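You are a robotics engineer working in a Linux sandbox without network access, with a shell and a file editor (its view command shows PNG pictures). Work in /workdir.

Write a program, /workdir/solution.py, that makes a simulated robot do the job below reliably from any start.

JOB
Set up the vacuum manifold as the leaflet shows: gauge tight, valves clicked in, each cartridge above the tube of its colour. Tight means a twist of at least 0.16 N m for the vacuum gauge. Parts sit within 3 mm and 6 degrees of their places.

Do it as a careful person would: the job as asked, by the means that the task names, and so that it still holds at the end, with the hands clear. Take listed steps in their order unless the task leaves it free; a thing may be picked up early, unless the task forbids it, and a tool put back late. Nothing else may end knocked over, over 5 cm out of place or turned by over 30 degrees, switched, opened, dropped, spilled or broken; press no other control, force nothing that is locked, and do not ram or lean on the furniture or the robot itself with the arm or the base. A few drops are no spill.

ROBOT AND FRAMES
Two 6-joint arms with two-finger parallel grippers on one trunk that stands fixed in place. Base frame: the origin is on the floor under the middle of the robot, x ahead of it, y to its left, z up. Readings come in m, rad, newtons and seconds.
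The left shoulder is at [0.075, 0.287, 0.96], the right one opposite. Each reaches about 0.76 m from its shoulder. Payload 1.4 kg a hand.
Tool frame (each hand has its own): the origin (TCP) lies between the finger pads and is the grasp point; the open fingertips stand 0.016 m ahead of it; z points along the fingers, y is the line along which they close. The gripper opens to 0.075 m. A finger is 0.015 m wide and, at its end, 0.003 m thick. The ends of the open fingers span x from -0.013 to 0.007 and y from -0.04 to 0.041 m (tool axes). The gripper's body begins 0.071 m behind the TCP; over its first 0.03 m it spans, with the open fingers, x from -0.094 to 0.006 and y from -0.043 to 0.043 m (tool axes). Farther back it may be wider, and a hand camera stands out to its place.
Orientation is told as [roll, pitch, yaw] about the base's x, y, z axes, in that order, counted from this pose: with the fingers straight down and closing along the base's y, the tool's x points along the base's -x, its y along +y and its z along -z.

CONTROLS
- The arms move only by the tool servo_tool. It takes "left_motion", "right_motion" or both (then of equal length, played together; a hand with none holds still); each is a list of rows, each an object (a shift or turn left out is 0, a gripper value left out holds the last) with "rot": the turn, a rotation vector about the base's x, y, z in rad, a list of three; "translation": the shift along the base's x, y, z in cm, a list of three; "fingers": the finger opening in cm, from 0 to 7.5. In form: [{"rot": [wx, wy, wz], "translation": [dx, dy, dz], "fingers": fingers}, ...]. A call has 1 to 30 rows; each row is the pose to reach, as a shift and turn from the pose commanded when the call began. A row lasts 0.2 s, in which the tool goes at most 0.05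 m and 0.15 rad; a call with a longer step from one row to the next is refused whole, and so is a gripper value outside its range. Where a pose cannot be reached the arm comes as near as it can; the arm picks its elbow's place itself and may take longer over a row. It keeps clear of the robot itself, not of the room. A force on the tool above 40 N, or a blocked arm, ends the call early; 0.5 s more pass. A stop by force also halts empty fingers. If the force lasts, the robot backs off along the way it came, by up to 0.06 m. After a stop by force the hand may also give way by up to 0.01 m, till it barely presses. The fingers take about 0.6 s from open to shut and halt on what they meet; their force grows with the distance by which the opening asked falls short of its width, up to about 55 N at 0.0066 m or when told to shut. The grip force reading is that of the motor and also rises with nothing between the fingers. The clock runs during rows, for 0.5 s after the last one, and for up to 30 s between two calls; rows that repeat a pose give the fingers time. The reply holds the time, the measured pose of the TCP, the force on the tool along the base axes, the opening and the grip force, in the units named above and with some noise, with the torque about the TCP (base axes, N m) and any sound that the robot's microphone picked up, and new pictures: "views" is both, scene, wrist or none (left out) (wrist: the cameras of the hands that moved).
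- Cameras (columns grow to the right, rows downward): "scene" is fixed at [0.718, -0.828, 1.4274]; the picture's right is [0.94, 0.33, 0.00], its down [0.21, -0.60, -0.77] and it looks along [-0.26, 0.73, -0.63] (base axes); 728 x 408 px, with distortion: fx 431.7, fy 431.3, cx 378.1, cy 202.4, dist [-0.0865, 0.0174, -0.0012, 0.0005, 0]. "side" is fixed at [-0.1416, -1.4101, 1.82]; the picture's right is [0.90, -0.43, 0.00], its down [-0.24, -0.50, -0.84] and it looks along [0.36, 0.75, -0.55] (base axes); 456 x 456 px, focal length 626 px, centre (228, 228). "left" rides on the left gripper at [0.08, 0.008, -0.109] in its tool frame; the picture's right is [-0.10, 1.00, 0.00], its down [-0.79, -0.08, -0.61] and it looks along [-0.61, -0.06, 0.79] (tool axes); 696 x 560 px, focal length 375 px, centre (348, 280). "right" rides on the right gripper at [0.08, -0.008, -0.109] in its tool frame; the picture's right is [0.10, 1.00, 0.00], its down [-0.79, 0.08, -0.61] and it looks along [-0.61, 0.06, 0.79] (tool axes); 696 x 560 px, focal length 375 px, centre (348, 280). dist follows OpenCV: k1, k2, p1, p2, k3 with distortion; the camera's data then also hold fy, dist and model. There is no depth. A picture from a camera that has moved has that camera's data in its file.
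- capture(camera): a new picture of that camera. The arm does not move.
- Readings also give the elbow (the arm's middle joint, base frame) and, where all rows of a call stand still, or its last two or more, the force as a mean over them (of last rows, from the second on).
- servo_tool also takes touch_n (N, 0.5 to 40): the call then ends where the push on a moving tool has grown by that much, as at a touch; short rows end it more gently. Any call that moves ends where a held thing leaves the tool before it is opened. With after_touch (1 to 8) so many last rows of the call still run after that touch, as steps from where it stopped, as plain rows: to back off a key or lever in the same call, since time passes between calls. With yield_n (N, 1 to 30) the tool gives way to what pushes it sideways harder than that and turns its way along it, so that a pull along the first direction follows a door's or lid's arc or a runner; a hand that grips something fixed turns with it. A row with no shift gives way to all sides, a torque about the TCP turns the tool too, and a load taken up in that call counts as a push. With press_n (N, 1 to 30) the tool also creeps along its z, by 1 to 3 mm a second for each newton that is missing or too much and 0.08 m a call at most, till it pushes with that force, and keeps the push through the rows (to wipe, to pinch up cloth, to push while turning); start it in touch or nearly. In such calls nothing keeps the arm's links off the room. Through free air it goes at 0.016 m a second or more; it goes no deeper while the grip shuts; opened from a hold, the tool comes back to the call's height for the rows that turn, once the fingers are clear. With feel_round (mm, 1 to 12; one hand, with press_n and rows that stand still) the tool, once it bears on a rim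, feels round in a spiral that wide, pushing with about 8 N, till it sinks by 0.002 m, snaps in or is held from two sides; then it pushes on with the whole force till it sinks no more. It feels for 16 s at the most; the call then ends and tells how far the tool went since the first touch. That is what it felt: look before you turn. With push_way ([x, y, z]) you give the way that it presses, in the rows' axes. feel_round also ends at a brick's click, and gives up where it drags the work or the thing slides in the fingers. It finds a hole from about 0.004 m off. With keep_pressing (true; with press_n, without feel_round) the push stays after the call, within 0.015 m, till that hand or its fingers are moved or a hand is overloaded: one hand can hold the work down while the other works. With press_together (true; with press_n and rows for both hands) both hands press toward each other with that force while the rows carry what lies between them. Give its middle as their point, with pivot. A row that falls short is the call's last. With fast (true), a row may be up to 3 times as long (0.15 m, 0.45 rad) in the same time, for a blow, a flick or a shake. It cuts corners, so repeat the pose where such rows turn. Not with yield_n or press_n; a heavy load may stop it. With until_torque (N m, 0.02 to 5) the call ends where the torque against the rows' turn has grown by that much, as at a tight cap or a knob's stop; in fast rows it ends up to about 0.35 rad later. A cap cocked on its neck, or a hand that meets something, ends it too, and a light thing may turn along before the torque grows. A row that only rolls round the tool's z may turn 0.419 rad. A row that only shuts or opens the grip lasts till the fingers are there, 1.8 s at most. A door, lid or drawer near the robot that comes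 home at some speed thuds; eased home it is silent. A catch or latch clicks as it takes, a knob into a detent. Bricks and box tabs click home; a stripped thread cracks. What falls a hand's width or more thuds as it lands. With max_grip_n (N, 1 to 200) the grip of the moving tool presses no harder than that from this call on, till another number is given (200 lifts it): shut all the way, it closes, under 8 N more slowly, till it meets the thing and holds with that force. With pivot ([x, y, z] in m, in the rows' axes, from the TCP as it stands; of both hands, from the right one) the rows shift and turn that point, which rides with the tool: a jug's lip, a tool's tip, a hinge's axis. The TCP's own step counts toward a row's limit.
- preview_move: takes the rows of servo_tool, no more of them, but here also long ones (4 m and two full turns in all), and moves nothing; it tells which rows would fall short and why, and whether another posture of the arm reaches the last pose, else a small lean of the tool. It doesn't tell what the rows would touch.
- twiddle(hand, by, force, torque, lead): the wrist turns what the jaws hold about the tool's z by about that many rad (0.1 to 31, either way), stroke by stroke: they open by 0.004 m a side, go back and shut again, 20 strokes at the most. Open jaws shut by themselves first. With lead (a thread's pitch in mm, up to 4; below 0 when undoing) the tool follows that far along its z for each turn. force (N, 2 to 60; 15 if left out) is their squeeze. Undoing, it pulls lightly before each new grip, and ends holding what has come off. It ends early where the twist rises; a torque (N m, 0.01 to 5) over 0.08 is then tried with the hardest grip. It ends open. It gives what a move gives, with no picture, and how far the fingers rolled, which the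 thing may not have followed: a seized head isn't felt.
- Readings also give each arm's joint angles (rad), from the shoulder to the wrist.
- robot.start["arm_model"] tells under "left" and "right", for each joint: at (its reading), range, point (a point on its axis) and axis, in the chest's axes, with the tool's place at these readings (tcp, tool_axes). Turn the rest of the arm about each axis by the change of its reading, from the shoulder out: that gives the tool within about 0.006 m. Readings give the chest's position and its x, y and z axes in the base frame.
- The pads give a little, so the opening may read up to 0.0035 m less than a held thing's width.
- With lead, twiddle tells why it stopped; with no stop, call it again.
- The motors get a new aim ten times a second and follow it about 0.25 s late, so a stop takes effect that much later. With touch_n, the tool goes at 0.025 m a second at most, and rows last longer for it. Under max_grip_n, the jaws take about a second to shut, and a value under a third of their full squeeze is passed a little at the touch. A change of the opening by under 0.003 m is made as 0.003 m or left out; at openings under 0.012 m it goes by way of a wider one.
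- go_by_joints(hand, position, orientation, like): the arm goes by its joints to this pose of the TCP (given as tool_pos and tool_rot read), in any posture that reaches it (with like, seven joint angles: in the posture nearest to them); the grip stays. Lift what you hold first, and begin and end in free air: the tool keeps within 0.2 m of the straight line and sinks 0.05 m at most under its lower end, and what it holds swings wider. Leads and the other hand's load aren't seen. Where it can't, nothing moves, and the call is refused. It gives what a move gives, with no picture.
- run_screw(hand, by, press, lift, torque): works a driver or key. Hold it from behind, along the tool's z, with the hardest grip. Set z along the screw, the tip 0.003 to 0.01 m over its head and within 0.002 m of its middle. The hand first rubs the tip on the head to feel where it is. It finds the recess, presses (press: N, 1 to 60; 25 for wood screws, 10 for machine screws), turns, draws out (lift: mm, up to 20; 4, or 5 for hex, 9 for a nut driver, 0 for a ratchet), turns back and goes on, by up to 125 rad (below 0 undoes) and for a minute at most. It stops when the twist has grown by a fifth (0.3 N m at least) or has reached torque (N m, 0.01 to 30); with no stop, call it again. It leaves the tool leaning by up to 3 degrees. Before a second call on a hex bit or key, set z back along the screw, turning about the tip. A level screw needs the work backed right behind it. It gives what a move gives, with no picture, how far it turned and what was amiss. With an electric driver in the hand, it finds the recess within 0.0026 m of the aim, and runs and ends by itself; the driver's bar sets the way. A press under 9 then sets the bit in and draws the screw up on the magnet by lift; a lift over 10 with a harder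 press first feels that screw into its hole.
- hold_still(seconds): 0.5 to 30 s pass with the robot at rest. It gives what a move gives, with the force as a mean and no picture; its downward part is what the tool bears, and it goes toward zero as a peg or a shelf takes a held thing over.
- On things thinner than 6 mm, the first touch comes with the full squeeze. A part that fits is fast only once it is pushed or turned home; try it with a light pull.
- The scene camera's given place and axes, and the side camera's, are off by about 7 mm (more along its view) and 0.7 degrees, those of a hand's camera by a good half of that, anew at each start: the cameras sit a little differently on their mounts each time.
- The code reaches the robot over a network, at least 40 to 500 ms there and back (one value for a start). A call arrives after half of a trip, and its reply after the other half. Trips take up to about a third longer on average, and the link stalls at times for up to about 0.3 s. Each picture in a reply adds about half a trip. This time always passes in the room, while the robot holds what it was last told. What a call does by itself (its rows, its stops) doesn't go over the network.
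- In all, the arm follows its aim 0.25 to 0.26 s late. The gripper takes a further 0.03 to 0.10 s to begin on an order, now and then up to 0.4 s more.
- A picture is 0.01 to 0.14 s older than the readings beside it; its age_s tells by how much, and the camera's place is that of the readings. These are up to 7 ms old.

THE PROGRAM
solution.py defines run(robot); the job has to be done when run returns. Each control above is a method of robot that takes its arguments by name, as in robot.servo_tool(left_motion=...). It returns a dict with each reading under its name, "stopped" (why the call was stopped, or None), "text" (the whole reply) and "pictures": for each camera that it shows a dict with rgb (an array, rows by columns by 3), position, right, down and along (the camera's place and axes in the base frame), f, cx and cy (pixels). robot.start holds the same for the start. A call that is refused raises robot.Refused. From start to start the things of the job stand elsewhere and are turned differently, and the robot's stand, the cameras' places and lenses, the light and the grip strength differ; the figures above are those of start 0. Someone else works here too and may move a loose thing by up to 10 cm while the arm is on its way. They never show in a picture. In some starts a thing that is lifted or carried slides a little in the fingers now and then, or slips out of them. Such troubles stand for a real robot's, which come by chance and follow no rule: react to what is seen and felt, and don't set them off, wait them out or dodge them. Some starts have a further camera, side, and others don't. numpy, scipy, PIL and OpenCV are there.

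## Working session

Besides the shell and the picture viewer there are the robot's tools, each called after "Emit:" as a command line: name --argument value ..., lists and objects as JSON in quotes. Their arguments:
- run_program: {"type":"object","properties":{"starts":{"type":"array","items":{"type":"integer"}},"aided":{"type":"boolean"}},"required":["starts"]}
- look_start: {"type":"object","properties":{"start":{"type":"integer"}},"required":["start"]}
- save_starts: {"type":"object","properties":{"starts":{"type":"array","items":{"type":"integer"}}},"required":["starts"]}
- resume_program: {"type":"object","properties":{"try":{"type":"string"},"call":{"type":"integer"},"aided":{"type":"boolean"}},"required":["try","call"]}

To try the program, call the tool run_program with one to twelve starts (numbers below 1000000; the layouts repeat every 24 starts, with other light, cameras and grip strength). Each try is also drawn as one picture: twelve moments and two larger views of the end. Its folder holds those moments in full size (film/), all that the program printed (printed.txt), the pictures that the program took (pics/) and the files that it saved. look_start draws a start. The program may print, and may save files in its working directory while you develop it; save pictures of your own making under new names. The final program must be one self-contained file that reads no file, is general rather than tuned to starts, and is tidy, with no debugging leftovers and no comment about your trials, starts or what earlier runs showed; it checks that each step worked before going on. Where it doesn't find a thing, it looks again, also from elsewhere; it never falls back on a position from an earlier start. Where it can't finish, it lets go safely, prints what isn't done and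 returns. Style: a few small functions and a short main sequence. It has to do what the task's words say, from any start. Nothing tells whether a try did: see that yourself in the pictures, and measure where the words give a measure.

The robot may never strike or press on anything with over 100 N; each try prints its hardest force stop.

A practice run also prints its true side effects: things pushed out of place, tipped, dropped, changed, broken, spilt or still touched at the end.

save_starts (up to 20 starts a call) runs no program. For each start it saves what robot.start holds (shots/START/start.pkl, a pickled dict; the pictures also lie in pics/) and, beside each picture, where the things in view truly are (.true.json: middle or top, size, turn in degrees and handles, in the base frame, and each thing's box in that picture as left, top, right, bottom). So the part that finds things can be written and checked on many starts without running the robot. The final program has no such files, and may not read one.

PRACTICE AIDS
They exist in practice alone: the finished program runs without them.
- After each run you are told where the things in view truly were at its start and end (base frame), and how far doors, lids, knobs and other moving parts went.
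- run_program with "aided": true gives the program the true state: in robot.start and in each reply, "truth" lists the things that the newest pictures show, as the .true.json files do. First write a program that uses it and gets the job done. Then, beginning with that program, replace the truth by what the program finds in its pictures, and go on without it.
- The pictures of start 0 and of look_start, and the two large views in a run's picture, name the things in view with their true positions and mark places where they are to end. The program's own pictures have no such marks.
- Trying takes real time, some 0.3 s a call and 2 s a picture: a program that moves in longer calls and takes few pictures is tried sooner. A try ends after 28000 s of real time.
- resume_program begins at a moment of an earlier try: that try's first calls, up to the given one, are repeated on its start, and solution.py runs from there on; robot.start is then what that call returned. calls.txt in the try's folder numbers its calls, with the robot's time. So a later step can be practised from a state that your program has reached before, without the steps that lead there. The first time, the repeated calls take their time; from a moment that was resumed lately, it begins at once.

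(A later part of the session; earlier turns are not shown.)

View /workdir/v/f4813.png

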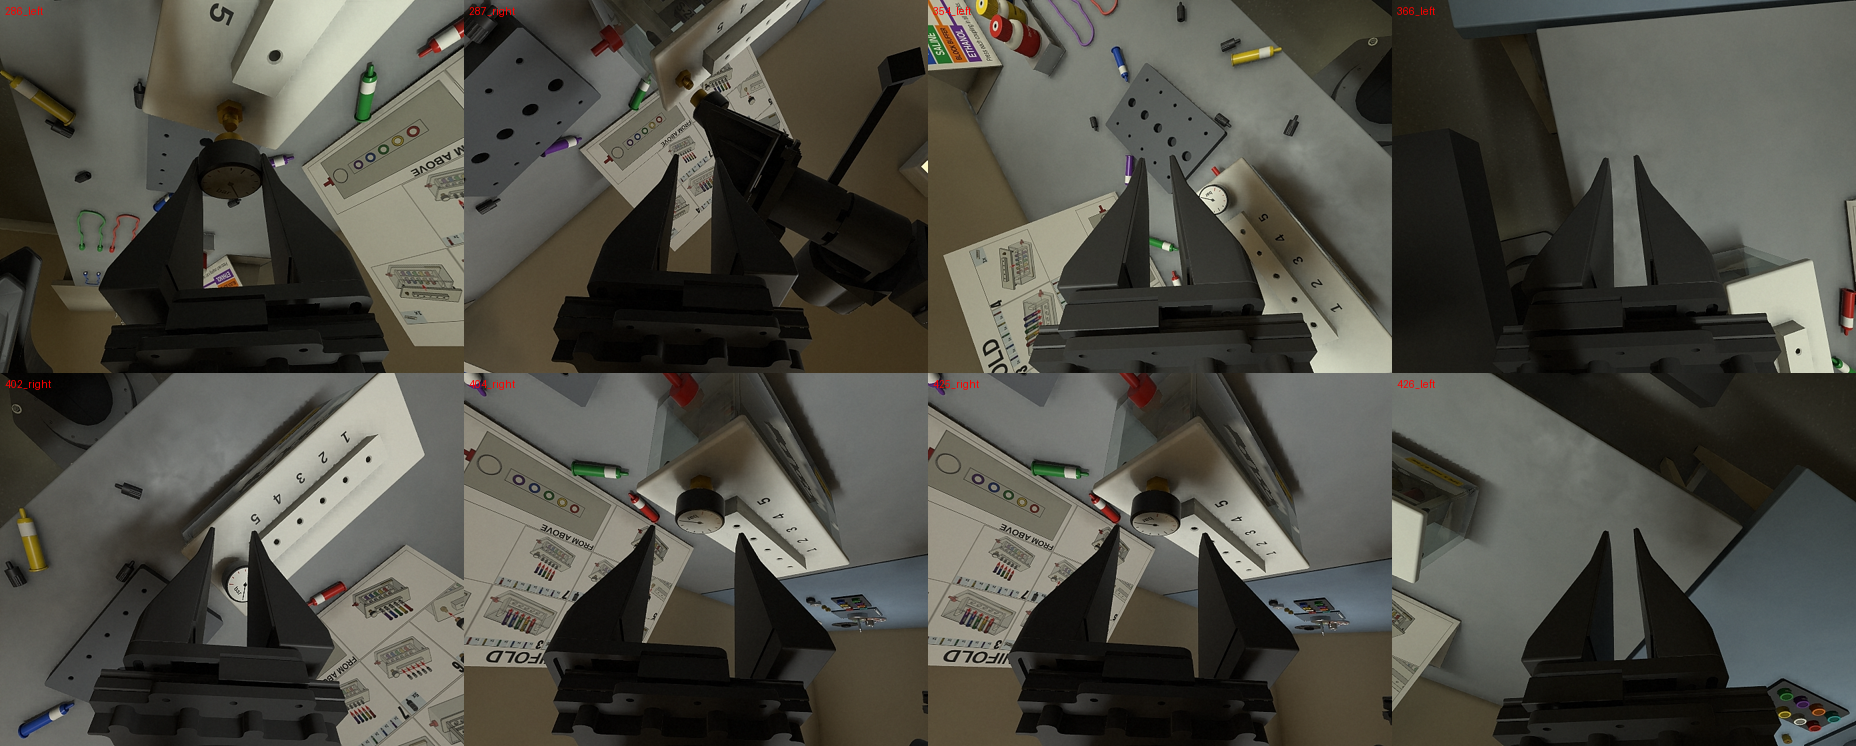

